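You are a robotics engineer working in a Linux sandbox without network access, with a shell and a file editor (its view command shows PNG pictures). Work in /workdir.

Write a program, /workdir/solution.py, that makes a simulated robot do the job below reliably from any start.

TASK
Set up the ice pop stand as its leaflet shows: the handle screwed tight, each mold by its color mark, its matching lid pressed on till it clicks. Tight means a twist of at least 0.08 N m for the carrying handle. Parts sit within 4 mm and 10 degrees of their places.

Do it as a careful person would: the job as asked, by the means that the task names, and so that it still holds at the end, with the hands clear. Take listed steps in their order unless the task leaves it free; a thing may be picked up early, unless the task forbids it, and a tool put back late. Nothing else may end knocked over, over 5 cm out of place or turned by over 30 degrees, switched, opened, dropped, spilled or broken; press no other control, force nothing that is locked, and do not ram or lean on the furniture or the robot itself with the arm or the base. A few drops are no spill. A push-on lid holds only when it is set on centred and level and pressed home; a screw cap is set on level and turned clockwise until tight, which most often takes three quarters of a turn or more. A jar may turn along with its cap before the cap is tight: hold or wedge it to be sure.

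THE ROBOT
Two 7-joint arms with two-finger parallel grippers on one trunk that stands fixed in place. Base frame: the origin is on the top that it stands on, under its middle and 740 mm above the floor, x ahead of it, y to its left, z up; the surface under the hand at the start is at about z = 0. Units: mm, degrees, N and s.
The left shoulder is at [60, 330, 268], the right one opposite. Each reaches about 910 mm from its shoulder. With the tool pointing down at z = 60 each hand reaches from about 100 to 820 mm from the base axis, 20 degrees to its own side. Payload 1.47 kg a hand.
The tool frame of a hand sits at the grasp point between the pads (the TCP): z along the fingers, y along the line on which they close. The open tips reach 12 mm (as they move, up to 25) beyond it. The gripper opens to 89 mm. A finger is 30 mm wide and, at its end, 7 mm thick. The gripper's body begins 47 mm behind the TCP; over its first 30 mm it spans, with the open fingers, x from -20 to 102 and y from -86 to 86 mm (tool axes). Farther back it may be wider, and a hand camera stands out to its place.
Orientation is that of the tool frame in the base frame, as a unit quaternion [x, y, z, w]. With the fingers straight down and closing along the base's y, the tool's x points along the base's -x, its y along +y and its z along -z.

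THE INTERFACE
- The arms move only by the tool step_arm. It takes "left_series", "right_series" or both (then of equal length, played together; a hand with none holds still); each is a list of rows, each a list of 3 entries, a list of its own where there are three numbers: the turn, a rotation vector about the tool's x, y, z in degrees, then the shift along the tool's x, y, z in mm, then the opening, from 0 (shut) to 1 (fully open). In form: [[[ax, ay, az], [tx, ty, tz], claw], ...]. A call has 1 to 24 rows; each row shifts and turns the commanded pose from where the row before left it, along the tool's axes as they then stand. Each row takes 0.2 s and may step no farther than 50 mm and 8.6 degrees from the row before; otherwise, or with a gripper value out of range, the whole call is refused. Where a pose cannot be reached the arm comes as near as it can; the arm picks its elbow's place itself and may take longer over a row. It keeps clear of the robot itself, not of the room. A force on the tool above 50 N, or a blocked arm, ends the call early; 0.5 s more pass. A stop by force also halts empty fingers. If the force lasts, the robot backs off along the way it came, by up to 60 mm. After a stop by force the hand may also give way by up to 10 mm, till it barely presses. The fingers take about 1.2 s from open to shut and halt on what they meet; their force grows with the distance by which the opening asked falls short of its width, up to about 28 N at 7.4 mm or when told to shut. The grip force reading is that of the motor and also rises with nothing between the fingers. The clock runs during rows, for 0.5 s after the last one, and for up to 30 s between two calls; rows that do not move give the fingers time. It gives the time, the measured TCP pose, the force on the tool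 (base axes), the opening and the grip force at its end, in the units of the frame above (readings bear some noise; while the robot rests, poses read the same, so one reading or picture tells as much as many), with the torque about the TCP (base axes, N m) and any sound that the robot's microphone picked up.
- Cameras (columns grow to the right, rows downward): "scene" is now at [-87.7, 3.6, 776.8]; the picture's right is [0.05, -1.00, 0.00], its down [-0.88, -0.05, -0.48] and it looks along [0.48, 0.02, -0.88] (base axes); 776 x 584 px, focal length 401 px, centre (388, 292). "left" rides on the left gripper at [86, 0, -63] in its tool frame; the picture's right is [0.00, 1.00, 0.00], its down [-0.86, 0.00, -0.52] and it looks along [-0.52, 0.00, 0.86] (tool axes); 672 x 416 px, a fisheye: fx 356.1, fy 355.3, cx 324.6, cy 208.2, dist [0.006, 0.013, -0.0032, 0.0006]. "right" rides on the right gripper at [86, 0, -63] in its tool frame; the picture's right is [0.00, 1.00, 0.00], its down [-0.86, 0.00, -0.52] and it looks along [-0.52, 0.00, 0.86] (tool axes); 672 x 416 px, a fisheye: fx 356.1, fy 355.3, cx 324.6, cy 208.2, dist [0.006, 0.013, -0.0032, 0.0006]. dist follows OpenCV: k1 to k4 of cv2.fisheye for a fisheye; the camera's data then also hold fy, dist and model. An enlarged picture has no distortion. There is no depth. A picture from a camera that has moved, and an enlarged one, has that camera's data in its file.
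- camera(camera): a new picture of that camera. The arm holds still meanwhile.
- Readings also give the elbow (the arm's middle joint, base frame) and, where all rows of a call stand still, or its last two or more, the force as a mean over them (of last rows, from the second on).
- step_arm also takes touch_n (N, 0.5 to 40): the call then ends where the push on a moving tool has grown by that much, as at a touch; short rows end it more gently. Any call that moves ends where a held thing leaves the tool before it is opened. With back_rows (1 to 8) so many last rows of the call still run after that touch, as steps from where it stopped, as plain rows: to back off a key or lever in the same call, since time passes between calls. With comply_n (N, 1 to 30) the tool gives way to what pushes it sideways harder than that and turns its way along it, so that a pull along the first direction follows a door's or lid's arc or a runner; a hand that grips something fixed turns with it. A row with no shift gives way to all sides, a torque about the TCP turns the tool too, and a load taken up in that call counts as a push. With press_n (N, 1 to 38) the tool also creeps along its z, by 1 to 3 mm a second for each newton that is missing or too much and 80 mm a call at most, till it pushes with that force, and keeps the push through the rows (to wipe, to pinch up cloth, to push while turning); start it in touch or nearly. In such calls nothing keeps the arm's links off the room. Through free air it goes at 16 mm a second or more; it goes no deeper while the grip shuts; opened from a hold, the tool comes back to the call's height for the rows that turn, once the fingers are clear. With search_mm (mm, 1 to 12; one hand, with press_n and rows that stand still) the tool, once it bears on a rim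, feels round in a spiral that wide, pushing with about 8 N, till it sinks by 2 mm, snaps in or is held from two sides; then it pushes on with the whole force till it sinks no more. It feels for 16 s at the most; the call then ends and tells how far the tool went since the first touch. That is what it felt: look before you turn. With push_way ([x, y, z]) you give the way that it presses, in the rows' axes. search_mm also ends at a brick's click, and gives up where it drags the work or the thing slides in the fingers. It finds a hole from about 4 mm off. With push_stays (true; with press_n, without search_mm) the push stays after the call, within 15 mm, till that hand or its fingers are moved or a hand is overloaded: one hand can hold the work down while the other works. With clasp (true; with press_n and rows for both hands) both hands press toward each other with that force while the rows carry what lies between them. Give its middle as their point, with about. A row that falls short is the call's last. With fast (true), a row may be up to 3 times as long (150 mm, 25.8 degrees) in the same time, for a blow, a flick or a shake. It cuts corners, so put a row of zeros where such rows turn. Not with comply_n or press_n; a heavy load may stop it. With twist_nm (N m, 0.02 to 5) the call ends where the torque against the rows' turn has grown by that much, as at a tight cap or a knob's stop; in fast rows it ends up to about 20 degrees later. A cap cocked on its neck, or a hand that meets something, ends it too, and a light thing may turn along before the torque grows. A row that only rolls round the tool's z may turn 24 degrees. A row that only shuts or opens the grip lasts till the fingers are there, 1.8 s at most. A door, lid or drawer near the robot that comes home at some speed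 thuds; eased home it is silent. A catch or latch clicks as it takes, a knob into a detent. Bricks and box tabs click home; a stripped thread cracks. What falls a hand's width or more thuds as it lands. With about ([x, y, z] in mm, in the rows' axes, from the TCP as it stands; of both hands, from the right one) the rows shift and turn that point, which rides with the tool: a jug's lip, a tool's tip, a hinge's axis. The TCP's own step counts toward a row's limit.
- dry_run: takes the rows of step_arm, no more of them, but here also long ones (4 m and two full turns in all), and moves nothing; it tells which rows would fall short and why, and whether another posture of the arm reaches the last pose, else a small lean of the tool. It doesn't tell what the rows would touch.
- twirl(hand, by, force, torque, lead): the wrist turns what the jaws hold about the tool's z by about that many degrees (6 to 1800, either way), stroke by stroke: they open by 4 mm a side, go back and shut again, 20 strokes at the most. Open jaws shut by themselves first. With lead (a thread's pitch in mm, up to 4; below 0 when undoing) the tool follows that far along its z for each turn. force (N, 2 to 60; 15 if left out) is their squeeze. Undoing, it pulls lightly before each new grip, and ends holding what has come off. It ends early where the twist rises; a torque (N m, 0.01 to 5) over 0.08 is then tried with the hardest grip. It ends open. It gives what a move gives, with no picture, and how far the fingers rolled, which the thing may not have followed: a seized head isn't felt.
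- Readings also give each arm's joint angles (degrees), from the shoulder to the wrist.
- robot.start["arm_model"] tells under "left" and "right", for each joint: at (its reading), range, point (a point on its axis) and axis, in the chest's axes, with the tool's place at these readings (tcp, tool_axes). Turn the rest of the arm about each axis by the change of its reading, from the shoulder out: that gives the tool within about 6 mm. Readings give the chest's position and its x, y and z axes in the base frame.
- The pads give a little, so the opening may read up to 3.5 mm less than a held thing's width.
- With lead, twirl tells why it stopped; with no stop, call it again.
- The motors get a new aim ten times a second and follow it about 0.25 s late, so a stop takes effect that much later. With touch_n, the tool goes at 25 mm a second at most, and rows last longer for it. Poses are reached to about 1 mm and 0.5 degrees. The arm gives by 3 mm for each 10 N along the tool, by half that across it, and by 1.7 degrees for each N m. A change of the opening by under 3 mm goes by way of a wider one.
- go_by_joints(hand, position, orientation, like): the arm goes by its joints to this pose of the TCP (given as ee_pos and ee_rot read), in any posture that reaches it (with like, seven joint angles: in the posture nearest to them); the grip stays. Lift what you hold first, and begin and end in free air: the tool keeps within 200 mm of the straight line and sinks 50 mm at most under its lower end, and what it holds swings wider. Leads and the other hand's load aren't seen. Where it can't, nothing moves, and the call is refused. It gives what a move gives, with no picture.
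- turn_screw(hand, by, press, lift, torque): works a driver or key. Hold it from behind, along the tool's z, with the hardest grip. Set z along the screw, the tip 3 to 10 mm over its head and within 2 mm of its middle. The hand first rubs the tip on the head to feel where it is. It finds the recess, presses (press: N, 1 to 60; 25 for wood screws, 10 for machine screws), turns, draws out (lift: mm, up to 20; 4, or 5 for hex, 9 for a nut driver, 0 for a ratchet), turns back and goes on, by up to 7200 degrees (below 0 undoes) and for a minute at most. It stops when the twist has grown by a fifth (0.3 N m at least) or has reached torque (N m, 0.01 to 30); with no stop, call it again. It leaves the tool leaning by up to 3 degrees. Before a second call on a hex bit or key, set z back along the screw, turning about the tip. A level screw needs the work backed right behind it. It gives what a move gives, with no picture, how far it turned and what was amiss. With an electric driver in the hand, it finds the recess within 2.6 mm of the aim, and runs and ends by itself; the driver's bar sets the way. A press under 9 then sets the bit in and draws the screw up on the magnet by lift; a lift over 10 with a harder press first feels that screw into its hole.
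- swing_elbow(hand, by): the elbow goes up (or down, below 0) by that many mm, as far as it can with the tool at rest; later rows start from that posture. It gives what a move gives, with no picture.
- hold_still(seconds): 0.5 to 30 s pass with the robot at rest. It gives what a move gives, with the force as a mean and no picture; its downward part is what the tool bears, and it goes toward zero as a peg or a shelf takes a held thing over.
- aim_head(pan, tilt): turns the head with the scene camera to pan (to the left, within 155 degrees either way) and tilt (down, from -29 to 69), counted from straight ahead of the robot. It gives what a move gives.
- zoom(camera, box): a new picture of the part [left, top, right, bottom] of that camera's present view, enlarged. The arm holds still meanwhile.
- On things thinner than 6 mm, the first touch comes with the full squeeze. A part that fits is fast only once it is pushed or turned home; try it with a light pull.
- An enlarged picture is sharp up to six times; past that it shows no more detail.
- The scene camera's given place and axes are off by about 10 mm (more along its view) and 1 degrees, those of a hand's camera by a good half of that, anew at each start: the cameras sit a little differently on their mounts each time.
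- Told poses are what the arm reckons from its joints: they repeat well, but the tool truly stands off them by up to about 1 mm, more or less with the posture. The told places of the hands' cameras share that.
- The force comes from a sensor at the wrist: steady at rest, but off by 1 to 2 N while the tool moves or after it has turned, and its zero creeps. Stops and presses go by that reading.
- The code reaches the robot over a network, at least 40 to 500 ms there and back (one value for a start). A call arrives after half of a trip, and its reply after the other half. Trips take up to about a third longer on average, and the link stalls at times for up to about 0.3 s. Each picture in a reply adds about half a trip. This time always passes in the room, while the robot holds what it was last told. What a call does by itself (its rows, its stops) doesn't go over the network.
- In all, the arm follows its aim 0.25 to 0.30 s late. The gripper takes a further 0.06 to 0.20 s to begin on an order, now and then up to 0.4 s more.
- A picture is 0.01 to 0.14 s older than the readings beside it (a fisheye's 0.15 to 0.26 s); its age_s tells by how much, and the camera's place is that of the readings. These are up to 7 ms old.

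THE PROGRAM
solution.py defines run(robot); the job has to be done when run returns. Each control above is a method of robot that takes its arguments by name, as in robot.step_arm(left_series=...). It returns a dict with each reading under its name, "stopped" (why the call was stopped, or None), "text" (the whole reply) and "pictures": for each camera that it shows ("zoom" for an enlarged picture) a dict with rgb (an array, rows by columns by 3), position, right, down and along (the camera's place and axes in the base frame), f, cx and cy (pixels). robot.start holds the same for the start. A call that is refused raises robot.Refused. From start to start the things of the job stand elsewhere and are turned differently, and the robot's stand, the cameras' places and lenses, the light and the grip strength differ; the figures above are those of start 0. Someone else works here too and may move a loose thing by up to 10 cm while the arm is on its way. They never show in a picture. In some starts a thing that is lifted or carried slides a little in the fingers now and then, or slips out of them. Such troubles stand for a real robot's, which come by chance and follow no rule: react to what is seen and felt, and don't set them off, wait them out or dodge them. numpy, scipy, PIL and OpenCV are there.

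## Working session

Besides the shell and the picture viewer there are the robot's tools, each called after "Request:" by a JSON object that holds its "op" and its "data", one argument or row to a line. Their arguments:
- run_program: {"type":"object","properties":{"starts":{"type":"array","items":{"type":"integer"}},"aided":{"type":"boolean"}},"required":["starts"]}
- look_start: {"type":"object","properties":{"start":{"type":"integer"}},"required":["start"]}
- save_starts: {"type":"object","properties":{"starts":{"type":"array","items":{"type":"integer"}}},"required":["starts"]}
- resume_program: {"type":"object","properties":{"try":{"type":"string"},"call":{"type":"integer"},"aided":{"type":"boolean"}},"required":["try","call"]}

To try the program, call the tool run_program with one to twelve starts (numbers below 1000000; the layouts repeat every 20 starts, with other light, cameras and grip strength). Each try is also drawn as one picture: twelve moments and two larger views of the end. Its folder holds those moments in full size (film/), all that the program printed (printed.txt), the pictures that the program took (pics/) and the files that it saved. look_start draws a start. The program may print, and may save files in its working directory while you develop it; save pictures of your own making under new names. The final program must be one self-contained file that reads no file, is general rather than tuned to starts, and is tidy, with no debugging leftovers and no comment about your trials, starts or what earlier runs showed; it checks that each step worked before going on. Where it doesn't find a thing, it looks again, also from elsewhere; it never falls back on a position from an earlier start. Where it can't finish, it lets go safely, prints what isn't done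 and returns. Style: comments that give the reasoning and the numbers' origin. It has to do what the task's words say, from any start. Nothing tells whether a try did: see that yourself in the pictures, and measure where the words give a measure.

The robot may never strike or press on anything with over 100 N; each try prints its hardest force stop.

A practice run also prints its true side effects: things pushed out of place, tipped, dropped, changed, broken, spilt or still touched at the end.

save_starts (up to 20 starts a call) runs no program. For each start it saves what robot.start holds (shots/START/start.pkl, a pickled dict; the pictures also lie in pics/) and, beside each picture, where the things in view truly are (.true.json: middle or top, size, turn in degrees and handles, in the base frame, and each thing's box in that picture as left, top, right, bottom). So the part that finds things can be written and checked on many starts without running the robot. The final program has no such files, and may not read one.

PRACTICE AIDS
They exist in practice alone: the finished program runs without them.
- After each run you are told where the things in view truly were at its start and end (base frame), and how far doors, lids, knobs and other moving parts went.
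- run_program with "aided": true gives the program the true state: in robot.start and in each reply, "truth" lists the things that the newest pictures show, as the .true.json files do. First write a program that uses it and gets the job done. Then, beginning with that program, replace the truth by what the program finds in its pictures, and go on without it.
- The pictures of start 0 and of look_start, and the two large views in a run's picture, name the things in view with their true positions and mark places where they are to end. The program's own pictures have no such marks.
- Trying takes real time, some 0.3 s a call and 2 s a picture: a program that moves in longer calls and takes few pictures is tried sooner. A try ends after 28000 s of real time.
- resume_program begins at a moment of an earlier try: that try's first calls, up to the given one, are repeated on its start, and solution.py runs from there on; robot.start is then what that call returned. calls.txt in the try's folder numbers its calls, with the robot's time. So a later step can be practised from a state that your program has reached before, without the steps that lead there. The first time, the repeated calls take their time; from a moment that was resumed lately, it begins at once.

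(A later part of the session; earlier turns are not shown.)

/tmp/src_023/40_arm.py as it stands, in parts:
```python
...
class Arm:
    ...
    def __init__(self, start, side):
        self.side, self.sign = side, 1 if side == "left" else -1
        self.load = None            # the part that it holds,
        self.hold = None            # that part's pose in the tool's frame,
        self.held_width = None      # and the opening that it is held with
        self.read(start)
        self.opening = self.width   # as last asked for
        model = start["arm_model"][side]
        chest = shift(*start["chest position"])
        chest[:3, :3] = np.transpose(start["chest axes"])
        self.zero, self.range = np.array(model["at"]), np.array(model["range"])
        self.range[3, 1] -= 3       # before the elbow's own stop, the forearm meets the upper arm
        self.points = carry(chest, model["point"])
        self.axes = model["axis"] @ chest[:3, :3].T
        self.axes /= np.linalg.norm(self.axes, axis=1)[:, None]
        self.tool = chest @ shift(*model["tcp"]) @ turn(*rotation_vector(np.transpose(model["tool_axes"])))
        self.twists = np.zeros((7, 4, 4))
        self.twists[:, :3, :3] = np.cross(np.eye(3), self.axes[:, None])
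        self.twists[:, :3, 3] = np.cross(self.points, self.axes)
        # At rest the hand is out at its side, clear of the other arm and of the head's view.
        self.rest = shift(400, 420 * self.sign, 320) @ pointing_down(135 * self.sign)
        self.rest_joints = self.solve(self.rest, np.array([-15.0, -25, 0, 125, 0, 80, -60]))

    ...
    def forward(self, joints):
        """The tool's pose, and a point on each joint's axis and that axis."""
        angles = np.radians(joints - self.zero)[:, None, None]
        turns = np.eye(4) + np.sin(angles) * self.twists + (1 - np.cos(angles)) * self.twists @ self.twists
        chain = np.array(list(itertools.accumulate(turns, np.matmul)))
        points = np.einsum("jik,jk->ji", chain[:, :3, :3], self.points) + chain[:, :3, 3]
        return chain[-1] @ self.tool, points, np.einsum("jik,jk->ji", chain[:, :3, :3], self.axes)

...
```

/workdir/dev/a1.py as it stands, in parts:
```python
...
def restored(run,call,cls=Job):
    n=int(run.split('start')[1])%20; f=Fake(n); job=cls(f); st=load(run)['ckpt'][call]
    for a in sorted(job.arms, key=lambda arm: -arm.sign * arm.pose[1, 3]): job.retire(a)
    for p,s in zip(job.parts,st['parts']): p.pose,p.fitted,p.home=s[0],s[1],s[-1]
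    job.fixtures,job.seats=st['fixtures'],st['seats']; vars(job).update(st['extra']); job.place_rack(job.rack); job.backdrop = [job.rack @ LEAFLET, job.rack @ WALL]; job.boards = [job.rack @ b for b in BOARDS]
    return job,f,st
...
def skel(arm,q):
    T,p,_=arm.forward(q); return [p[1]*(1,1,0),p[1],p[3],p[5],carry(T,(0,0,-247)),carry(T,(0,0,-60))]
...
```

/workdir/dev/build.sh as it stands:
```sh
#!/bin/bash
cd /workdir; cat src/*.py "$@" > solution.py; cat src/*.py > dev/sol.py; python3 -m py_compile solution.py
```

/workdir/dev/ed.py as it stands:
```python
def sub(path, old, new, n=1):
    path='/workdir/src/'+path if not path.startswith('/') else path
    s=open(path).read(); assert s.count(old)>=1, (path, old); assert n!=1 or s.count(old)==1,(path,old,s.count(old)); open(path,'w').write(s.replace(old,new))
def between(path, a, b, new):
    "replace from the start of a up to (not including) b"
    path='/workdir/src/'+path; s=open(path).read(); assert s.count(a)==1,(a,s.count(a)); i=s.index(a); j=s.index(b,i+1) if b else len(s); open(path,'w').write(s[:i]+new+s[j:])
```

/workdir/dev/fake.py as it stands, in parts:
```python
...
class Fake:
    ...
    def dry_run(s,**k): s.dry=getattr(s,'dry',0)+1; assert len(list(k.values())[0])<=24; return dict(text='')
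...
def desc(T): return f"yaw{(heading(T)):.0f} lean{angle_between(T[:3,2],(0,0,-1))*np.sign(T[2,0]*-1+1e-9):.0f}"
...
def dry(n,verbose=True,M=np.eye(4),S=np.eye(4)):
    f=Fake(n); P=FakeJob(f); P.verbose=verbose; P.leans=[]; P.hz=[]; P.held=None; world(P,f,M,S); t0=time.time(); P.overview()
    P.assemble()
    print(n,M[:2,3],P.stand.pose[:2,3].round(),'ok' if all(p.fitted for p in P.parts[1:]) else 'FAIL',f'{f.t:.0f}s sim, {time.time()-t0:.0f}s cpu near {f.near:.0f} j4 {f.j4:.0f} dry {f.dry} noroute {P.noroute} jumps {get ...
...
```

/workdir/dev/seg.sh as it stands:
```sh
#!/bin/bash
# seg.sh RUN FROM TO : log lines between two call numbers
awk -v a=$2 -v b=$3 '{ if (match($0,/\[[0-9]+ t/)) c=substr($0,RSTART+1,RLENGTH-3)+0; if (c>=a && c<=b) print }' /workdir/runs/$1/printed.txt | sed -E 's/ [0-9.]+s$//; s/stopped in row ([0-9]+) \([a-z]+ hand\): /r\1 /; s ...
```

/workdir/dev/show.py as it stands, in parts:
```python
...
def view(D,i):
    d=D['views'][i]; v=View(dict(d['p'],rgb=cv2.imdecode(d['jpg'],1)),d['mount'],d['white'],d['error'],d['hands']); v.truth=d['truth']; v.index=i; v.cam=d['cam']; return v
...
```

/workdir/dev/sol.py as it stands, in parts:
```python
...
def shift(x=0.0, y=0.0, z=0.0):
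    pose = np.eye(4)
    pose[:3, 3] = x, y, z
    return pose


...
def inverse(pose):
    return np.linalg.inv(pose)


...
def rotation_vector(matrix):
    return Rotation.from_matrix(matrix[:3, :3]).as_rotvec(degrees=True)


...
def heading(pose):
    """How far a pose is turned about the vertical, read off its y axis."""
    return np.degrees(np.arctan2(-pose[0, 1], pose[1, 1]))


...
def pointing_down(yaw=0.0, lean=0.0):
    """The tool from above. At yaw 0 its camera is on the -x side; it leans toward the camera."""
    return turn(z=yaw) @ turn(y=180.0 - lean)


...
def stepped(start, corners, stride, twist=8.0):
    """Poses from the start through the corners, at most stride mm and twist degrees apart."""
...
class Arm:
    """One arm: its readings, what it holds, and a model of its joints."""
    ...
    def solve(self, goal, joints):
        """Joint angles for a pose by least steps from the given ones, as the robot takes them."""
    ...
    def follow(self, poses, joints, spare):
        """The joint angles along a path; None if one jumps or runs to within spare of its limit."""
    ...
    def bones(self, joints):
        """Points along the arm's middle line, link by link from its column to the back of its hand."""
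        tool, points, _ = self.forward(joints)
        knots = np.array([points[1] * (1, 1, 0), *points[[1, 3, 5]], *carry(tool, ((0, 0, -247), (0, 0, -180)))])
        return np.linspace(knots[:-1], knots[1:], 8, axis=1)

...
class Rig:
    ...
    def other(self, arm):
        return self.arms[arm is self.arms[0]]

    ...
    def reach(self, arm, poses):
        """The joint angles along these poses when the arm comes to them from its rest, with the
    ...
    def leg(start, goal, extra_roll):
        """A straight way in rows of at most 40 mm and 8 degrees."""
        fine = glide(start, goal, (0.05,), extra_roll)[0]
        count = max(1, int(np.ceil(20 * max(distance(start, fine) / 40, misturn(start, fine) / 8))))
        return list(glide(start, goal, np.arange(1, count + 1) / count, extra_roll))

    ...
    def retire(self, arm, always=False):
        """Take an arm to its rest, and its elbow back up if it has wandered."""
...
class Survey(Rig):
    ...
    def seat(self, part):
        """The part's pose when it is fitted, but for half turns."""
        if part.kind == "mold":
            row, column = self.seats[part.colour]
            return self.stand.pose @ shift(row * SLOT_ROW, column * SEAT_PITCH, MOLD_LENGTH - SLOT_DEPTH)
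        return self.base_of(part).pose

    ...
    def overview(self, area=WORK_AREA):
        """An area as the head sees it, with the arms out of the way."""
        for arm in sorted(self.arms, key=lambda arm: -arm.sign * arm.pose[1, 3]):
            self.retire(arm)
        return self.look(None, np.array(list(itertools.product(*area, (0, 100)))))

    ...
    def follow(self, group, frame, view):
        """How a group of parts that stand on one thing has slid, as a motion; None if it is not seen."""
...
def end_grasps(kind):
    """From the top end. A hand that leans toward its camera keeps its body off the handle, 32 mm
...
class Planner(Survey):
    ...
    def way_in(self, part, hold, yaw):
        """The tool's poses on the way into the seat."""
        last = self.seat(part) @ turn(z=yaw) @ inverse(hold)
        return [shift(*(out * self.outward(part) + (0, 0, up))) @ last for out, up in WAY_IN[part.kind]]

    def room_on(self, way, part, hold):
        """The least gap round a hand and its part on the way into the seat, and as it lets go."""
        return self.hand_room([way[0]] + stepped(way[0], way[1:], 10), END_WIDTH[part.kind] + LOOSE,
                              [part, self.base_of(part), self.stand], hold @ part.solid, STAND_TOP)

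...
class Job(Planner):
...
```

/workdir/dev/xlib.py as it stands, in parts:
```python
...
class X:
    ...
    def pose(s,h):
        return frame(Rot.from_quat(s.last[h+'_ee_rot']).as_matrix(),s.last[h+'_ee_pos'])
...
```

```bash
cd /workdir; ls runs/025_start167 | head; grep "\[302 " runs/025_start167/printed.txt; cat dev/a1.py | head -40; cat dev/a2.py | head -50; cat dev/resume.py
```

```text
calls.txt
film
film.png
pics
printed.txt
solution.py
spy.pkl
   [302 t810] step_arm right [175.  172.  299.7] F[-0.4  0.7 -0.6] w45.6  right hand out of reach, approached as far as the arm can: row 21 (row 21: the arm would meet the other arm; short by 3.0 mm and 0.0 degrees)
[302 t810] look_round
from fake import *
import glob
def load(run): return pickle.load(open(glob.glob(f'/workdir/runs/{run}*/spy.pkl')[0],'rb'))
def restored(run,call,cls=Job):
    n=int(run.split('start')[1])%20; f=Fake(n); job=cls(f); st=load(run)['ckpt'][call]
    for a in sorted(job.arms, key=lambda arm: -arm.sign * arm.pose[1, 3]): job.retire(a)
    for p,s in zip(job.parts,st['parts']): p.pose,p.fitted,p.home=s[0],s[1],s[-1]
    job.fixtures,job.seats=st['fixtures'],st['seats']; vars(job).update(st['extra']); job.place_rack(job.rack); job.backdrop = [job.rack @ LEAFLET, job.rack @ WALL]; job.boards = [job.rack @ b for b in BOARDS]
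    return job,f,st
def seg(a0,a1,b0,b1):
    t=np.linspace(0,1,41)[:,None]; A=a0+t*(a1-a0); B=b0+t*(b1-b0)
    return np.linalg.norm(A[:,None]-B,axis=2).min()
def skel(arm,q):
    T,p,_=arm.forward(q); return [p[1]*(1,1,0),p[1],p[3],p[5],carry(T,(0,0,-247)),carry(T,(0,0,-60))]
if __name__=='__main__':
    D=load('017_start107'); print(sorted(D['ckpt']))
    job,f,st=restored('017_start107',239) if 239 in D['ckpt'] else restored('017_start107',238)
    L,R=job.arms; print(L.rest_joints,R.rest_joints); print(np.array(skel(L,L.rest_joints)))
    o,l,h=st['arms'][1]; part=job.parts[l]; print(part.name,h)
    m,yaw=job.plan_fit(R,part,h); way=job.way_in(part,h,yaw)
    for pose in [shift(z=150)@way[0],way[0],way[-1]]:
        q=job.reach(R,[pose])[-1]; a=skel(L,L.rest_joints); b=skel(R,q); print(pose[:3,3],q); print(np.array(b))
        print(np.array([[seg(a[i],a[i+1],b[j],b[j+1]) for j in range(5)] for i in range(5)]).round())
        print(job.arm_room(R,[pose],[q]))
from a1 import *
import re
out=pickle.load(open('/workdir/runs/018_start7/dry.pkl','rb'))
f=Fake(7); job=Job(f)
for a in sorted(job.arms, key=lambda arm: -arm.sign * arm.pose[1, 3]): job.retire(a)
for side,extra,a,b,text in out:
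    arm=job.arms[side=='right']; o=job.other(arm)
    m=re.findall(r'row (\d): ([^;]*); short by ([\d.]+) mm',text)
    if not m: print(side,a[:3,3],b[:3,3],text[:100]); continue
    row,why,sh=m[0]
    if row!='5': print(side,a[:3,3],'early',m[0]); continue
    d=b[:3,3]-a[:3,3]; L=np.linalg.norm(d); p=shift(*(d*(1-float(sh)/L)))@a
    tr=arm.follow(job.leg(arm.rest,a,extra),arm.rest_joints,0); tr=tr and arm.follow(stepped(a,[p],20),tr[-1],spare=0)
    if not tr: print('noik',why); continue
    A=skel(arm,tr[-1]); B=skel(o,o.joints)
    if 'other' in why: M=np.array([[seg(B[i],B[i+1],A[j],A[j+1]) for j in range(2,5)] for i in range(3)]); hb=gap(p@hand_boxes(44),[beam(B[0],B[1],1),beam(B[1],B[2],1)],300)
    elif abs(b[1,3])>100: M=np.array([[seg(A[i],A[i+1],A[j],A[j+1]) for j in range(3,5)] for i in range(2)]); hb=gap(p@hand_boxes(44),[beam(A[0],A[1],1),beam(A[1],A[2],1)],300)
    else: M=np.array([[seg(np.array([-16,0,0]),np.array([-16,0,800]),A[j],A[j+1]) for j in range(2,5)]]); hb=gap(p@hand_boxes(44),TRUNK[2],300)
    print(side[0],p[:3,3].round(),f"yaw{heading(p):.0f} lean{angle_between(p[:3,2],(0,0,-1)):.0f}",why[-16:],M.round().astype(int).tolist(),f'hand {hb:.0f} J4 {tr[-1][3]:.0f}')
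# resume.py RUN CALL [body-file]: builds solution.py that restores the checkpoint and runs body (default: go on with the job)
import sys,pickle,glob,base64,os
D=pickle.load(open(glob.glob(f'/workdir/runs/{sys.argv[1]}*/spy.pkl')[0],'rb')); c=int(sys.argv[2])
body=open(sys.argv[3]).read() if len(sys.argv)>3 else "def body(job):\n    job.assemble(); job.inspect(); job.stand_down()\n"
open('/workdir/dev/_res.py','w').write(body+f"\nimport base64\n@spied\ndef run(robot):\n    body(restore(robot, pickle.loads(base64.b64decode({base64.b64encode(pickle.dumps(D['ckpt'][c]))!r})), {c}))\n")
os.system('bash /workdir/dev/build.sh dev/spy.py dev/full.py dev/_res.py')
```

```bash
cd /workdir/dev; cat > b1.py <<'EOF'
from a1 import *
np.set_printoptions(precision=0,suppress=True,linewidth=200)
job,f,st=restored('025_start167',288)
L,R=job.arms; part=job.molds['green']; print(job.stand.pose[:3,3],heading(job.stand.pose),job.seat(part)[:3,3])
print('L rest',L.rest_joints,'\n',np.array(skel(L,L.rest_joints)))
for arm in job.arms:
  for g in end_grasps('mold'):
    for yaw in (0,180):
        way=job.way_in(part,g.hold,yaw); room=job.room_on(way,part,g.hold)
        if room<0 or (g.cost%1 and False): continue
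        tr=None
        for e in (0,360,-360):
            t=arm.follow(job.leg(arm.rest,way[0],e),arm.rest_joints,spare=5.); tr=tr or (t and arm.follow(way,t[-1],spare=2.))
        if not tr: print(arm.side,desc(way[-1]),f'room {room:.0f} no ik'); continue
        o=job.other(arm); bones=np.array([arm.bones(j) for j in tr]); 
        print(arm.side,desc(way[-1]),f'z{way[-1][2,3]:.0f} room {room:.0f} apart {cdist(bones.reshape(-1,3),o.bones(o.rest_joints).reshape(-1,3)).min():.0f} col {cdist(bones[:,3:].reshape(-1,3),bones[0,0]).min():.0f} J4 {max(j[3] for j in tr):.0f}',tr[0].round(),bool(job.reach(arm,way)))
EOF
python3 b1.py
```

```text
[201. 103.  37.] -8.309468430293562 [179. 173.  93.]
L rest [-15. -25.   0. 126.   0.  79. -60.] 
 [[ 60. 330.   0.]
 [ 60. 330. 268.]
 [-13. 311. 556.]
 [326. 401. 567.]
 [400. 420. 567.]
 [400. 420. 380.]]
left yaw-8 lean15 room 4 no ik
left yaw-8 lean15 room 4 no ik
left yaw-8 lean20 room 4 no ik
left yaw-8 lean20 room 4 no ik
left yaw-8 lean8 room 4 no ik
left yaw-8 lean8 room 4 no ik
left yaw-8 lean3 room 1 no ik
left yaw-8 lean3 room 4 no ik
left yaw172 lean-15 room 4 no ik
left yaw172 lean-15 room 4 no ik
left yaw172 lean-22 room 4 no ik
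left yaw172 lean-22 room 4 no ik
left yaw-8 lean15 room 4 no ik
left yaw-8 lean15 room 4 no ik
left yaw-8 lean20 room 4 no ik
left yaw-8 lean20 room 4 no ik
left yaw-8 lean8 room 4 no ik
left yaw-8 lean8 room 4 no ik
left yaw-8 lean3 room 1 no ik
left yaw-8 lean3 room 4 no ik
left yaw172 lean-15 room 4 no ik
left yaw172 lean-15 room 4 no ik
left yaw172 lean-22 room 4 no ik
left yaw172 lean-22 room 4 no ik
right yaw-8 lean15 z97 room 4 apart 161 col 457 J4 114 [ 28.  21.  62. 109. -36.  68. -67.] False
right yaw-8 lean15 z102 room 4 apart 161 col 457 J4 114 [ 28.  20.  62. 108. -36.  68. -67.] False
right yaw-8 lean20 z97 room 4 apart 149 col 461 J4 113 [ 28.  24.  66. 108. -44.  73. -61.] False
right yaw-8 lean20 z102 room 4 apart 148 col 461 J4 113 [ 28.  24.  66. 108. -44.  73. -61.] False
right yaw-8 lean8 z98 room 4 apart 179 col 452 J4 115 [ 30.  17.  55. 109. -25.  63. -76.] False
right yaw-8 lean8 z103 room 4 apart 179 col 453 J4 115 [ 30.  17.  55. 109. -24.  64. -76.] False
right yaw-8 lean3 z98 room 1 apart 191 col 450 J4 115 [ 32.  16.  51. 110. -17.  61. -82.] True
right yaw-8 lean3 z103 room 4 apart 191 col 451 J4 115 [ 32.  15.  51. 109. -17.  62. -82.] True
right yaw172 lean-15 z97 room 4 apart 161 col 458 J4 113 [-28. -54.  90. 108.  42.  71.  59.] False
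right yaw172 lean-15 z102 room 4 apart 161 col 459 J4 113 [-28. -54.  89. 108.  42.  72.  59.] False
right yaw172 lean-22 z97 room 4 apart 144 col 459 J4 113 [-26. -61.  88. 108.  42.  71.  60.] False
right yaw172 lean-22 z102 room 4 apart 144 col 460 J4 113 [-26. -61.  87. 108.  42.  72.  60.] False
right yaw-8 lean15 z97 room 4 apart 161 col 457 J4 114 [ 28.  21.  62. 109. -36.  68. -67.] False
right yaw-8 lean15 z102 room 4 apart 161 col 457 J4 114 [ 28.  20.  62. 108. -36.  68. -67.] False
right yaw-8 lean20 z97 room 4 apart 149 col 461 J4 113 [ 28.  24.  66. 108. -44.  73. -61.] False
right yaw-8 lean20 z102 room 4 apart 148 col 461 J4 113 [ 28.  24.  66. 108. -44.  73. -61.] False
right yaw-8 lean8 z98 room 4 apart 179 col 452 J4 115 [ 30.  17.  55. 109. -25.  63. -76.] False
right yaw-8 lean8 z103 room 4 apart 179 col 453 J4 115 [ 30.  17.  55. 109. -24.  64. -76.] False
right yaw-8 lean3 z98 room 1 apart 191 col 450 J4 115 [ 32.  16.  51. 110. -17.  61. -82.] True
right yaw-8 lean3 z103 room 4 apart 191 col 451 J4 115 [ 32.  15.  51. 109. -17.  62. -82.] True
right yaw172 lean-15 z97 room 4 apart 161 col 458 J4 113 [-28. -54.  90. 108.  42.  71.  59.] False
right yaw172 lean-15 z102 room 4 apart 161 col 459 J4 113 [-28. -54.  89. 108.  42.  72.  59.] False
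right yaw172 lean-22 z97 room 4 apart 144 col 459 J4 113 [-26. -61.  88. 108.  42.  71.  60.] False
right yaw172 lean-22 z102 room 4 apart 144 col 460 J4 113 [-26. -61.  87. 108.  42.  72.  60.] False
```

```bash
cd /workdir/dev; cat > b2.py <<'EOF'
from a1 import *
np.set_printoptions(precision=0,suppress=True,linewidth=200)
job,f,st=restored('025_start167',288)
L,R=job.arms; print(L.range.T, R.range.T)
for arm in job.arms:
  for j1 in (-15,-45,-70,15,45):
    for j3 in (0,30,-30):
        q=arm.solve(arm.rest,np.array([j1, -25, j3, 125, 0, 80, -60.]))
        if q is not None: print(arm.side,j1,j3,q,skel(arm,q)[2],skel(arm,q)[3])
EOF
python3 b2.py
```

```text
[[-175. -116. -175.   -3. -175.  -95. -175.]
 [ 175.  118.  175.  178.  175.  178.  175.]] [[-175. -116. -175.   -3. -175.  -95. -175.]
 [ 175.  118.  175.  178.  175.  178.  175.]]
left -15 0 [-15. -25.   0. 126.   0.  79. -60.] [-13. 311. 556.] [326. 401. 567.]
left -15 30 [-27. -25.   9. 126.   4.  79. -64.] [ -6. 287. 555.] [328. 395. 567.]
left -15 -30 [ -3. -25.  -9. 126.  -4.  79. -56.] [-18. 334. 555.] [325. 406. 567.]
left -45 0 [-32. -26.  13. 126.   6.  79. -66.] [ -2. 277. 554.] [329. 393. 567.]
left -45 30 [-43. -27.  22. 126.  10.  80. -70.] [  7. 254. 551.] [331. 388. 567.]
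left -45 -30 [-21. -25.   5. 126.   2.  79. -62.] [-10. 299. 556.] [327. 398. 567.]
left -70 0 [-46. -28.  25. 126.  11.  80. -71.] [ 10. 247. 549.] [332. 387. 567.]
left -70 30 [-56. -30.  32. 125.  16.  82. -75.] [ 22. 224. 543.] [334. 382. 567.]
left -70 -30 [-38. -27.  19. 126.   8.  80. -68.] [  3. 263. 552.] [330. 390. 567.]
left 15 0 [  2. -26. -13. 126.  -6.  79. -54.] [-20. 344. 554.] [325. 408. 567.]
left 15 30 [ -9. -25.  -5. 126.  -2.  79. -58.] [-16. 322. 556.] [326. 403. 567.]
left 15 -30 [ 13. -27. -22. 126. -10.  80. -50.] [-24. 369. 551.] [324. 413. 567.]
left 45 0 [ 19. -28. -27. 125. -13.  81. -47.] [-25. 385. 548.] [324. 417. 567.]
left 45 30 [ 12. -27. -22. 126. -10.  80. -50.] [-24. 368. 551.] [324. 413. 567.]
left 45 -30 [ 29. -31. -33. 125. -17.  82. -43.] [-26. 410. 542.] [324. 422. 567.]
right -15 0 [-15. -25.   0. 126.   0.  79. -60.] [ -13. -310.  556.] [ 327. -400.  567.]
right -15 30 [-27. -25.   9. 126.   4.  79. -64.] [  -6. -287.  555.] [ 328. -395.  567.]
right -15 -30 [ -3. -25.  -9. 126.  -4.  79. -56.] [ -18. -334.  555.] [ 325. -406.  567.]
right -45 0 [-32. -26.  13. 126.   6.  79. -66.] [  -2. -277.  554.] [ 329. -393.  567.]
right -45 30 [-43. -27.  22. 126.  10.  80. -70.] [   7. -254.  551.] [ 331. -388.  567.]
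right -45 -30 [-21. -25.   5. 126.   2.  79. -62.] [ -10. -298.  556.] [ 327. -398.  567.]
right -70 0 [-46. -28.  24. 126.  11.  80. -71.] [  10. -247.  549.] [ 332. -387.  567.]
right -70 30 [-56. -30.  32. 125.  16.  82. -75.] [  22. -223.  543.] [ 334. -382.  567.]
right -70 -30 [-38. -27.  19. 126.   8.  80. -68.] [   3. -263.  552.] [ 330. -390.  567.]
right 15 0 [  2. -26. -13. 126.  -6.  79. -54.] [ -20. -344.  554.] [ 325. -408.  567.]
right 15 30 [ -9. -25.  -5. 126.  -2.  79. -58.] [ -16. -322.  556.] [ 326. -403.  567.]
right 15 -30 [ 13. -27. -22. 126. -10.  80. -50.] [ -24. -369.  551.] [ 324. -413.  567.]
right 45 0 [ 19. -29. -27. 125. -13.  81. -47.] [ -25. -385.  548.] [ 324. -417.  567.]
right 45 30 [ 12. -27. -22. 126. -10.  80. -50.] [ -24. -368.  551.] [ 324. -413.  567.]
right 45 -30 [ 29. -31. -33. 125. -17.  82. -43.] [ -26. -410.  541.] [ 324. -422.  567.]
```

```bash
cd /workdir/dev; cat > b3.py <<'EOF'
from fake import *
import sol
seed=np.array(eval(sys.argv[1]),float)
_i=Arm.__init__
def i(s,*a):
    _i(s,*a); s.rest_joints=s.solve(s.rest,seed)
Arm.__init__=i
for a in sys.argv[2:]:
    n,*d=map(int,a.split(',')); dry(n,False,shift(*d[:2]),shift(*d[2:]))
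EOF
(python3 b3.py "[29,-31,-33,125,-17,82,-43]" $(seq 0 19) > /tmp/b3a.txt 2>&1 & python3 b3.py "[-15,-25,0,125,0,80,-60]" $(seq 0 19) > /tmp/b3b.txt 2>&1; wait); sed 's/\[0. 0.\] //' /tmp/b3a.txt; echo; sed 's/\[0. 0.\] //' /tmp/b3b.txt
```

```text
0 [240.  -3.] ok 532s sim, 20s cpu near 216 j4 167 dry 13 noroute 0 jumps 0 hz [15, 20, 20, 20, 15, 20] leans [15, 15, 15, 15, 15, 15]
1 [200.  13.] ok 516s sim, 17s cpu near 217 j4 169 dry 13 noroute 0 jumps 0 hz [15, 20, 20, 15, 15, 20] leans [15, 15, 15, 15, 15, 15]
2 [303.  43.] ok 554s sim, 20s cpu near 265 j4 170 dry 13 noroute 0 jumps 0 hz [20, 20, 20, 20, 20, 20] leans [15, 15, 15, 15, 15, 15]
3 [253.  43.] ok 543s sim, 20s cpu near 216 j4 170 dry 13 noroute 0 jumps 0 hz [15, 20, 20, 20, 15, 20] leans [15, 15, 15, 15, 15, 15]
4 [294.   1.] ok 530s sim, 18s cpu near 272 j4 169 dry 13 noroute 0 jumps 0 hz [15, 20, 20, 20, 20, 20] leans [15, 15, 15, 15, 15, 15]
5 [203.  -7.] ok 552s sim, 22s cpu near 182 j4 169 dry 13 noroute 0 jumps 0 hz [20, 20, 20, 20, 20, 20] leans [15, 15, 15, 15, 15, 15]
6 [303.  -7.] ok 534s sim, 21s cpu near 285 j4 171 dry 13 noroute 0 jumps 0 hz [15, 15, 20, 15, 20, 15] leans [15, 15, 15, 15, 15, 15]
  no side view of green mold
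7 [200. 103.] ok 564s sim, 22s cpu near 189 j4 171 dry 13 noroute 0 jumps 0 hz [15, 20, 20, 15, 20, 20] leans [15, 15, 15, 8, 15, 3]
8 [293.   6.] ok 534s sim, 21s cpu near 268 j4 168 dry 13 noroute 0 jumps 0 hz [20, 20, 20, 20, 20, 20] leans [15, 15, 15, 15, 15, 15]
9 [203.  -7.] ok 533s sim, 19s cpu near 216 j4 169 dry 13 noroute 0 jumps 0 hz [20, 20, 20, 20, 20, 20] leans [15, 15, 15, 15, 15, 15]
10 [303.  -7.] ok 531s sim, 16s cpu near 285 j4 169 dry 13 noroute 1 jumps 0 hz [15, 15, 20, 20, 20, 15] leans [15, 15, 15, 15, 15, 15]
11 [303.  -7.] ok 534s sim, 16s cpu near 285 j4 166 dry 13 noroute 0 jumps 0 hz [15, 15, 20, 20, 20, 15] leans [15, 15, 15, 15, 15, 15]
12 [203.  -7.] ok 552s sim, 17s cpu near 215 j4 168 dry 13 noroute 0 jumps 0 hz [20, 20, 20, 20, 20, 20] leans [15, 15, 15, 15, 15, 15]
13 [303.  -7.] ok 532s sim, 17s cpu near 285 j4 171 dry 13 noroute 0 jumps 0 hz [15, 15, 20, 15, 20, 15] leans [15, 15, 15, 15, 15, 15]
14 [234.   4.] ok 544s sim, 18s cpu near 211 j4 168 dry 13 noroute 1 jumps 0 hz [15, 15, 15, 15, 15, 15] leans [15, 15, 15, 15, 15, 15]
15 [203. -57.] ok 540s sim, 18s cpu near 199 j4 168 dry 13 noroute 0 jumps 0 hz [20, 20, 20, 20, 20, 20] leans [15, 15, 15, 15, 15, 15]
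16 [298.  14.] ok 532s sim, 14s cpu near 285 j4 167 dry 13 noroute 0 jumps 0 hz [20, 20, 20, 20, 20, 20] leans [15, 15, 15, 15, 15, 15]
17 [290.  -1.] ok 529s sim, 17s cpu near 238 j4 170 dry 13 noroute 0 jumps 0 hz [20, 20, 20, 20, 20, 20] leans [15, 15, 15, 15, 15, 15]
18 [303.  -7.] ok 535s sim, 19s cpu near 284 j4 170 dry 13 noroute 0 jumps 0 hz [15, 15, 20, 15, 20, 15] leans [15, 15, 15, 15, 15, 15]
19 [303.  -7.] ok 536s sim, 17s cpu near 284 j4 165 dry 13 noroute 0 jumps 0 hz [15, 15, 20, 20, 20, 15] leans [15, 15, 15, 15, 15, 15]

0 [240.  -3.] ok 573s sim, 21s cpu near 190 j4 169 dry 13 noroute 1 jumps 0 hz [20, 20, 20, 20, 15, 20] leans [15, 15, 15, 15, 15, 15]
1 [200.  13.] ok 531s sim, 21s cpu near 203 j4 169 dry 13 noroute 0 jumps 0 hz [15, 15, 15, 15, 15, 15] leans [15, 15, 15, 15, 15, 15]
2 [303.  43.] ok 543s sim, 22s cpu near 228 j4 170 dry 13 noroute 2 jumps 0 hz [25, 20, 20, 25, 20, 25] leans [15, 15, 15, 15, 15, 15]
3 [253.  43.] ok 572s sim, 21s cpu near 222 j4 169 dry 13 noroute 0 jumps 0 hz [20, 20, 20, 20, 15, 20] leans [15, 15, 15, 15, 15, 15]
4 [294.   1.] ok 553s sim, 21s cpu near 230 j4 170 dry 13 noroute 0 jumps 0 hz [20, 20, 20, 20, 20, 20] leans [15, 15, 15, 15, 15, 15]
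5 [203.  -7.] ok 573s sim, 24s cpu near 205 j4 172 dry 13 noroute 1 jumps 0 hz [20, 15, 20, 20, 20, 20] leans [15, 15, 15, 15, 15, 15]
6 [303.  -7.] ok 556s sim, 21s cpu near 209 j4 170 dry 13 noroute 0 jumps 0 hz [20, 20, 20, 20, 20, 20] leans [15, 15, 15, 15, 15, 15]
  no side view of green mold
7 [200. 103.] ok 580s sim, 23s cpu near 173 j4 173 dry 14 noroute 1 jumps 0 hz [20, 15, 20, 20, 15, 25] leans [15, 15, 15, 8, 15, 3]
8 [293.   6.] ok 539s sim, 20s cpu near 210 j4 170 dry 13 noroute 0 jumps 0 hz [20, 20, 20, 20, 20, 20] leans [15, 15, 15, 15, 15, 15]
9 [203.  -7.] ok 566s sim, 17s cpu near 188 j4 170 dry 13 noroute 0 jumps 0 hz [20, 20, 20, 20, 20, 20] leans [15, 15, 15, 15, 15, 15]
10 [303.  -7.] ok 541s sim, 17s cpu near 194 j4 170 dry 13 noroute 0 jumps 0 hz [20, 20, 20, 25, 20, 20] leans [15, 15, 15, 15, 15, 15]
11 [303.  -7.] ok 544s sim, 19s cpu near 209 j4 170 dry 13 noroute 0 jumps 0 hz [20, 20, 20, 20, 20, 20] leans [15, 15, 15, 15, 15, 15]
12 [203.  -7.] ok 569s sim, 18s cpu near 192 j4 171 dry 13 noroute 1 jumps 0 hz [20, 15, 20, 20, 20, 20] leans [15, 15, 15, 15, 15, 15]
13 [303.  -7.] ok 566s sim, 19s cpu near 215 j4 169 dry 13 noroute 0 jumps 0 hz [20, 20, 20, 20, 20, 20] leans [15, 15, 15, 15, 15, 15]
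14 [234.   4.] ok 565s sim, 17s cpu near 210 j4 168 dry 13 noroute 0 jumps 0 hz [15, 15, 15, 15, 15, 15] leans [15, 15, 15, 15, 15, 15]
  no side view of purple mold
15 [203. -57.] ok 559s sim, 18s cpu near 196 j4 169 dry 13 noroute 0 jumps 0 hz [20, 20, 20, 20, 20, 20] leans [15, 15, 15, 15, 15, 15]
16 [298.  14.] ok 556s sim, 19s cpu near 216 j4 171 dry 13 noroute 1 jumps 0 hz [20, 20, 20, 20, 20, 20] leans [15, 15, 15, 15, 15, 15]
17 [290.  -1.] ok 534s sim, 19s cpu near 212 j4 169 dry 13 noroute 1 jumps 0 hz [20, 20, 20, 20, 20, 20] leans [15, 15, 15, 15, 15, 15]
18 [303.  -7.] ok 557s sim, 16s cpu near 209 j4 169 dry 13 noroute 0 jumps 0 hz [20, 20, 20, 20, 20, 20] leans [15, 15, 15, 15, 15, 15]
19 [303.  -7.] ok 552s sim, 17s cpu near 209 j4 168 dry 13 noroute 0 jumps 0 hz [20, 20, 20, 20, 20, 20] leans [15, 15, 15, 15, 15, 15]
```

```bash
cd /workdir/dev; python3 a2.py 2>&1 | cut -c1-190 | head -50; bash seg.sh 022_start127 0 9999 | grep -E "meet|fell" | head; grep -h -E "would meet" ../runs/02[0-5]*/printed.txt | cut -c1-220 | head -30
```

```text
r [189. 174. 100.] yaw-0 lean15 et the other arm [[256, 183, 176], [247, 172, 172], [324, 277, 277]] hand 99 J4 116
r [184. 180. 200.] yaw-0 lean15 et the other arm [[293, 235, 181], [242, 172, 172], [263, 200, 200]] hand 94 J4 109
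r [179. 186. 330.] yaw-0 lean15 et the other arm [[378, 338, 214], [240, 179, 179], [228, 154, 154]] hand 85 J4 92
r [164. 204.  40.] yaw-90 lean0 et the other arm [[234, 164, 163], [234, 164, 163], [354, 311, 311]] hand 83 J4 109
r [178. 187. 220.] yaw90 lean0 et the other arm [[285, 272, 187], [213, 208, 187], [224, 193, 193]] hand 101 J4 100
r [192. 170. 220.] yaw-90 lean20 et the other arm [[291, 239, 189], [231, 185, 183], [197, 154, 154]] hand 91 J4 80
r [241. 276. 100.] yaw-0 lean15 the robot's body [[553, 620], [351, 423]] hand 300 J4 86
r [264. 269. 200.] yaw-0 lean15 et the other arm [[265, 229, 190], [225, 185, 185], [208, 155, 155]] hand 73 J4 80
r [256. 272. 330.] yaw-0 lean15 et the other arm [[354, 333, 224], [231, 205, 205], [163, 90, 90]] hand 95 J4 58
r [180. 294. 100.] yaw-180 lean0 et the other arm [[188, 148, 125], [181, 139, 125], [256, 224, 224]] hand 63 J4 80
r [211. 285.  40.] yaw-90 lean0 the robot's body [[562, 633], [351, 422]] hand 300 J4 83
r [133. 150. 100.] yaw-0 lean15 et the other arm [[263, 193, 182], [250, 177, 177], [327, 281, 281]] hand 107 J4 122
r [144. 123. 200.] yaw-0 lean15 et the other arm [[332, 269, 216], [280, 205, 205], [303, 237, 237]] hand 134 J4 124
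r [127. 165. 330.] yaw-0 lean15 et the other arm [[387, 343, 210], [237, 165, 165], [236, 160, 160]] hand 83 J4 97
r [132. 154. 100.] yaw-180 lean0 et the other arm [[248, 206, 190], [233, 194, 190], [313, 284, 284]] hand 103 J4 119
r [126. 168.  40.] yaw-90 lean0 et the other arm [[252, 176, 175], [252, 176, 175], [370, 323, 323]] hand 53 J4 119
r [132. 153. 220.] yaw90 lean0 et the other arm [[299, 276, 192], [219, 203, 192], [237, 211, 211]] hand 120 J4 108
r [148. 113. 220.] yaw-90 lean20 et the other arm [[308, 243, 207], [241, 179, 179], [236, 185, 185]] hand 80 J4 99
l [ 188. -175.  100.] yaw-0 lean15 et the other arm [[255, 182, 174], [246, 171, 171], [323, 276, 276]] hand 98 J4 116
l [ 185. -178.  200.] yaw-0 lean15 et the other arm [[295, 236, 184], [245, 174, 174], [266, 203, 203]] hand 96 J4 110
l [ 178. -187.  330.] yaw-0 lean15 et the other arm [[377, 337, 212], [238, 177, 177], [226, 152, 152]] hand 83 J4 91
l [ 163. -205.   40.] yaw90 lean0 et the other arm [[232, 163, 162], [232, 163, 162], [353, 311, 311]] hand 82 J4 109
l [ 178. -187.  220.] yaw-90 lean0 et the other arm [[285, 272, 186], [213, 208, 186], [224, 193, 193]] hand 100 J4 100
l [ 192. -170.  220.] yaw90 lean20 et the other arm [[291, 238, 187], [230, 184, 182], [196, 153, 153]] hand 90 J4 80
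noik joint 2, 4 at its end (1 is at the shoulder)
l [155. 215. 200.] yaw-0 lean15 the robot's body [[168, 137], [168, 137]] hand 63 J4 174
l [108. 272. 330.] yaw-0 lean15 the robot's body [[294, 137], [281, 137]] hand 45 J4 150
noik joint 2, 4 at its end (1 is at the shoulder)
noik joint 4 at its end (1 is at the shoulder)
l [146. 226. 220.] yaw-90 lean0 the robot's body [[223, 136], [222, 136]] hand 66 J4 164
l [131. 244. 220.] yaw90 lean20 the robot's body [[237, 129], [235, 129]] hand 62 J4 161
l [319. 282. 100.] yaw-0 lean15 the robot's body [[164, 212], [164, 212]] hand 128 J4 175
l [252. 294. 200.] yaw-0 lean15 the robot's body [[164, 171], [164, 171]] hand 61 J4 175
l [100. 323. 330.] yaw-0 lean15 the robot's body [[297, 123], [283, 123]] hand 38 J4 149
noik joint 2, 4 at its end (1 is at the shoulder)
noik joint 2, 4 at its end (1 is at the shoulder)
l [205. 303. 220.] yaw-90 lean0 the robot's body [[218, 148], [217, 148]] hand 65 J4 165
l [200. 304. 220.] yaw90 lean20 the robot's body [[222, 148], [220, 148]] hand 67 J4 164
l [125.  29. 100.] yaw-0 lean15 the robot's body [[125, 82, 82]] hand -19 J4 161
l [101.  23. 200.] yaw-0 lean15 the robot's body [[104, 58, 58]] hand -41 J4 151
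l [ 70.  16. 330.] yaw-0 lean15 the robot's body [[89, 29, 29]] hand -48 J4 130
l [ 53.  12. 100.] yaw180 lean0 the robot's body [[78, 63, 70]] hand -27 J4 154
l [111.  26.  40.] yaw90 lean0 the robot's body [[135, 127, 130]] hand 11 J4 161
l [ 56.  13. 220.] yaw-90 lean0 the robot's body [[60, 54, 73]] hand -23 J4 140
l [ 56.  13. 220.] yaw90 lean20 the robot's body [[43, 46, 72]] hand -35 J4 128
 [450 t1363] step_arm right [179.1 159.1 220. ] F[ 0.7 0.9 -1.3] w45.6 right hand out of reach, approached as far as the arm can: row 10 (row 10: the arm would meet the o
 [451 t1364] step_arm right [179.3 159.1 220.5] F[ 0.5 1. -1.2] w45.6 right hand out of reach, approached as far as the arm can: row 1 (row 1: the arm would meet the othe
Trouble: the right arm fell short: None.
 [457 t1382] step_arm right [174.7 158.4 221.3] F[ 0.6 0.8 -1.3] w45.6 right hand out of reach, approached as far as the arm can: row 16 (row 16: the arm would meet the o
 [458 t1383] step_arm right [175. 157.9 225.6] F[ 0.5 0.9 -1.6] w45.6 right hand out of reach, approached as far as the arm can: row 1 (row 1: the arm would meet the othe
Trouble: the right arm fell short: None.
 [464 t1400] step_arm right [174. 159.1 219.9] F[ 0.8 0.9 -1.2] w45.6 right hand out of reach, approached as far as the arm can: row 16 (row 16: the arm would meet the ot
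 [465 t1401] step_arm right [174.3 158.4 224.9] F[ 0.7 0.8 -1.2] w45.6 right hand out of reach, approached as far as the arm can: row 1 (row 1: the arm would meet the oth
Trouble: the right arm fell short: None.
 [493 t1475] step_arm right [176.6 159.4 220.7] F[ 0.4 -0.2 -2. ] w45.1 right hand out of reach, approached as far as the arm can: row 11 (row 11: the arm would meet the 
   [238 t635] step_arm left [222.4 223.1 203. ] F[ 0.6 -0.6 -0.7] w0.0  left hand out of reach, approached as far as the arm can: row 15 (row 15: the arm would meet the robot's body; short by 7.0 mm and 8.0 degrees)
   [345 t1152] step_arm right [ 284.2 -299.5   59.9] F[-0.1  0.2 -0.1] w56.4  right hand out of reach, approached as far as the arm can: row 7 (row 7: the arm would meet the robot's body; short by 4.0 mm and 0.0 degrees)
   [271 t671] step_arm right [187.5 291.3 220.6] F[ 0.8  0.2 -0.2] w55.9  right hand out of reach, approached as far as the arm can: row 19 (row 19: the arm would meet the other arm; short by 5.0 mm and 1.0 degrees)
   [275 t685] step_arm right [186.  290.4 220.6] F[0.5 0.2 0. ] w55.9  right hand out of reach, approached as far as the arm can: row 19 (row 19: the arm would meet the other arm; short by 6.0 mm and 1.0 degrees)
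   [314 t791] step_arm left [195.7 265.2 200.5] F[-0.1  0.  -0.1] w56.0  left hand out of reach, approached as far as the arm can: row 4 (row 4: the arm would meet the robot's body; short by 5.0 mm and 0.0 degrees)
   [321 t816] step_arm left [196.3 265.6 202.6] F[-0.1  0.2  0.2] w56.0  left hand out of reach, approached as far as the arm can: row 12 (row 12: the arm would meet the robot's body; short by 28.0 mm and 0.0 degrees)
   [328 t840] step_arm left [196.1 265.5 205.2] F[-0.5 -0.1  0.4] w56.0  left hand out of reach, approached as far as the arm can: row 13 (row 13: the arm would meet the robot's body; short by 29.0 mm and 0.0 degrees)
   [335 t864] step_arm left [195.2 265.6 205.2] F[-0.2  0.3  0.1] w56.0  left hand out of reach, approached as far as the arm can: row 13 (row 13: the arm would meet the robot's body; short by 29.0 mm and 0.0 degrees)
   [342 t887] step_arm left [196.1 265.6 205. ] F[0.  0.7 0.1] w56.0  left hand out of reach, approached as far as the arm can: row 12 (row 12: the arm would meet the robot's body; short by 29.0 mm and 0.0 degrees)
   [444 t1467] dry right hand would fall short: row 18 (row 18: the arm would meet the robot's body; short by 8.0 mm and 0.0 degrees; another posture of the arm reaches the last pose)
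   [455 t1492] step_arm left [ 193.6 -180.6  138.2] F[ 0.1 -0.1 -0.5] w43.1  left hand out of reach, approached as far as the arm can: row 1 (row 1: the arm would meet the other arm; short by 22.0 mm and 0.0 degrees)
   [450 t1363] step_arm right [179.1 159.1 220. ] F[ 0.7  0.9 -1.3] w45.6  right hand out of reach, approached as far as the arm can: row 10 (row 10: the arm would meet the other arm; short by 17.0 mm and 0.0 degrees)
   [451 t1364] step_arm right [179.3 159.1 220.5] F[ 0.5  1.  -1.2] w45.6  right hand out of reach, approached as far as the arm can: row 1 (row 1: the arm would meet the other arm; short by 14.0 mm and 0.0 degrees)
   [457 t1382] step_arm right [174.7 158.4 221.3] F[ 0.6  0.8 -1.3] w45.6  right hand out of reach, approached as far as the arm can: row 16 (row 16: the arm would meet the other arm; short by 16.0 mm and 0.0 degrees)
   [458 t1383] step_arm right [175.  157.9 225.6] F[ 0.5  0.9 -1.6] w45.6  right hand out of reach, approached as far as the arm can: row 1 (row 1: the arm would meet the other arm; short by 11.0 mm and 0.0 degrees)
   [464 t1400] step_arm right [174.  159.1 219.9] F[ 0.8  0.9 -1.2] w45.6  right hand out of reach, approached as far as the arm can: row 16 (row 16: the arm would meet the other arm; short by 14.0 mm and 0.0 degrees)
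   [465 t1401] step_arm right [174.3 158.4 224.9] F[ 0.7  0.8 -1.2] w45.6  right hand out of reach, approached as far as the arm can: row 1 (row 1: the arm would meet the other arm; short by 10.0 mm and 0.0 degrees)
   [493 t1475] step_arm right [176.6 159.4 220.7] F[ 0.4 -0.2 -2. ] w45.1  right hand out of reach, approached as far as the arm can: row 11 (row 11: the arm would meet the other arm; short by 14.0 mm and 0.0 degrees)
   [494 t1476] step_arm right [176.6 159.4 220.7] F[ 0.6 -0.2 -1.7] w45.1  right hand out of reach, approached as far as the arm can: row 1 (row 1: the arm would meet the other arm; short by 15.0 mm and 0.0 degrees)
   [499 t1492] step_arm right [175.3 163.6 195.2] F[ 0.6 -0.1 -1.7] w45.1  right hand out of reach, approached as far as the arm can: row 16 (row 16: the arm would meet the other arm; short by 10.0 mm and 0.0 degrees)
   [500 t1493] step_arm right [175.5 163.5 197.2] F[ 0.5 -0.2 -2.1] w45.1  right hand out of reach, approached as far as the arm can: row 1 (row 1: the arm would meet the other arm; short by 13.0 mm and 0.0 degrees)
   [505 t1509] step_arm right [174.3 163.6 196. ] F[ 0.8 -0.4 -1.6] w45.1  right hand out of reach, approached as far as the arm can: row 16 (row 16: the arm would meet the other arm; short by 10.0 mm and 0.0 degrees)
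   [506 t1510] step_arm right [174.6 163.  199.4] F[ 0.5 -0.1 -1.9] w45.1  right hand out of reach, approached as far as the arm can: row 1 (row 1: the arm would meet the other arm; short by 12.0 mm and 0.0 degrees)
   [507 t1511] step_arm right [174.6 163.  199.2] F[ 0.5 -0.2 -1.8] w45.1  right hand out of reach, approached as far as the arm can: row 1 (row 1: the arm would meet the other arm; short by 21.0 mm and 0.0 degrees)
   [573 t1689] step_arm right [178.5 161.4 220.8] F[-0.8  0.2  0.2] w45.6  right hand out of reach, approached as far as the arm can: row 10 (row 10: the arm would meet the other arm; short by 12.0 mm and 0.0 degrees)
   [574 t1690] step_arm right [178.6 160.9 220.7] F[-0.7  0.4  0.5] w45.6  right hand out of reach, approached as far as the arm can: row 1 (row 1: the arm would meet the other arm; short by 15.0 mm and 0.0 degrees)
   [437 t1216] dry right hand would fall short: row 18 (row 18: the arm would meet the robot's body; short by 18.0 mm and 0.0 degrees; another posture of the arm reaches the last pose)
   [601 t1586] dry right hand would fall short: row 15 (row 15: the arm would meet the robot's body; short by 28.0 mm and 0.0 degrees; another posture of the arm reaches the last pose)
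   [735 t2758] step_arm right [177.9 170.2 195.3] F[-0.1 -0.1  2.4] w45.6  right hand out of reach, approached as far as the arm can: row 8 (row 8: the arm would meet the other arm; short by 5.0 mm and 0.0 degrees)
   [302 t810] step_arm right [175.  172.  299.7] F[-0.4  0.7 -0.6] w45.6  right hand out of reach, approached as far as the arm can: row 21 (row 21: the arm would meet the other arm; short by 3.0 mm and 0.0 degrees)
```

```bash
cd /workdir/dev; cat > /tmp/e3.py <<'EOF'
from ed import *
sub('40_arm.py','''        # At rest the hand is out at its side, clear of the other arm and of the head's view.
''','''        # At rest the hand and the elbow are out at their side, clear of the other arm and of the head's view.
''')
sub('40_arm.py','np.array([-15.0, -25, 0, 125, 0, 80, -60])','np.array([29.0, -31, -33, 125, -17, 82, -43])')
EOF
PYTHONPATH=. python3 /tmp/e3.py; cat > t_reach.py <<'EOF'

def run(robot):
    job = Job(robot); L, R = job.arms; np.set_printoptions(precision=0, suppress=True, linewidth=200)
    job.overview(); print([a.joints for a in job.arms])
    for name, like in (('rest', None), ('far', [55, -45, -50, 125, -30, 88, -30])):
        if like:
            q = L.solve(L.rest, np.array(like, float)); L.rest_joints = q; job.retire(L, always=True); print(L.joints, L.forward(L.joints)[1][3])
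        for lean in (15, 8, 3):
            for z in (100, 200, 300):
                a = shift(178, 60, z) @ pointing_down(-8, lean); b = shift(y=200) @ a
                poses = job.leg(R.rest, a, 0); poses = poses[::-1][::3][::-1] + [b]
                steps = [inverse(p) @ q for p, q in zip([R.pose] + poses, poses)]
                t = robot.dry_run(right_series=[[rotation_vector(s).tolist(), s[:3, 3].tolist(), 0.6] for s in steps])['text']
                m = re.findall(r'row (\d+): ([^;]*); short by ([\d.]+) mm', t)
                y = 260 - float(m[0][2]) if m else 260; p = shift(y=y - 60) @ a
                tr = job.leg(R.rest, a, 0) + stepped(a, [p], 20); tr = R.follow(tr, R.rest_joints, 0)
                D = cdist(R.bones(tr[-1]).reshape(-1, 3), L.bones(L.joints).reshape(-1, 3)).reshape(5, 8, 5, 8).min((1, 3))
                print(name, lean, z, 'y', round(y), len(poses), m[0][:2] if m else t[:50], 'mine x theirs', D[2:, :3].tolist().__repr__()[:0], D[2:, :3].round().astype(int).tolist())
EOF
bash build.sh dev/t_reach.py
```

```text
(no output)
```

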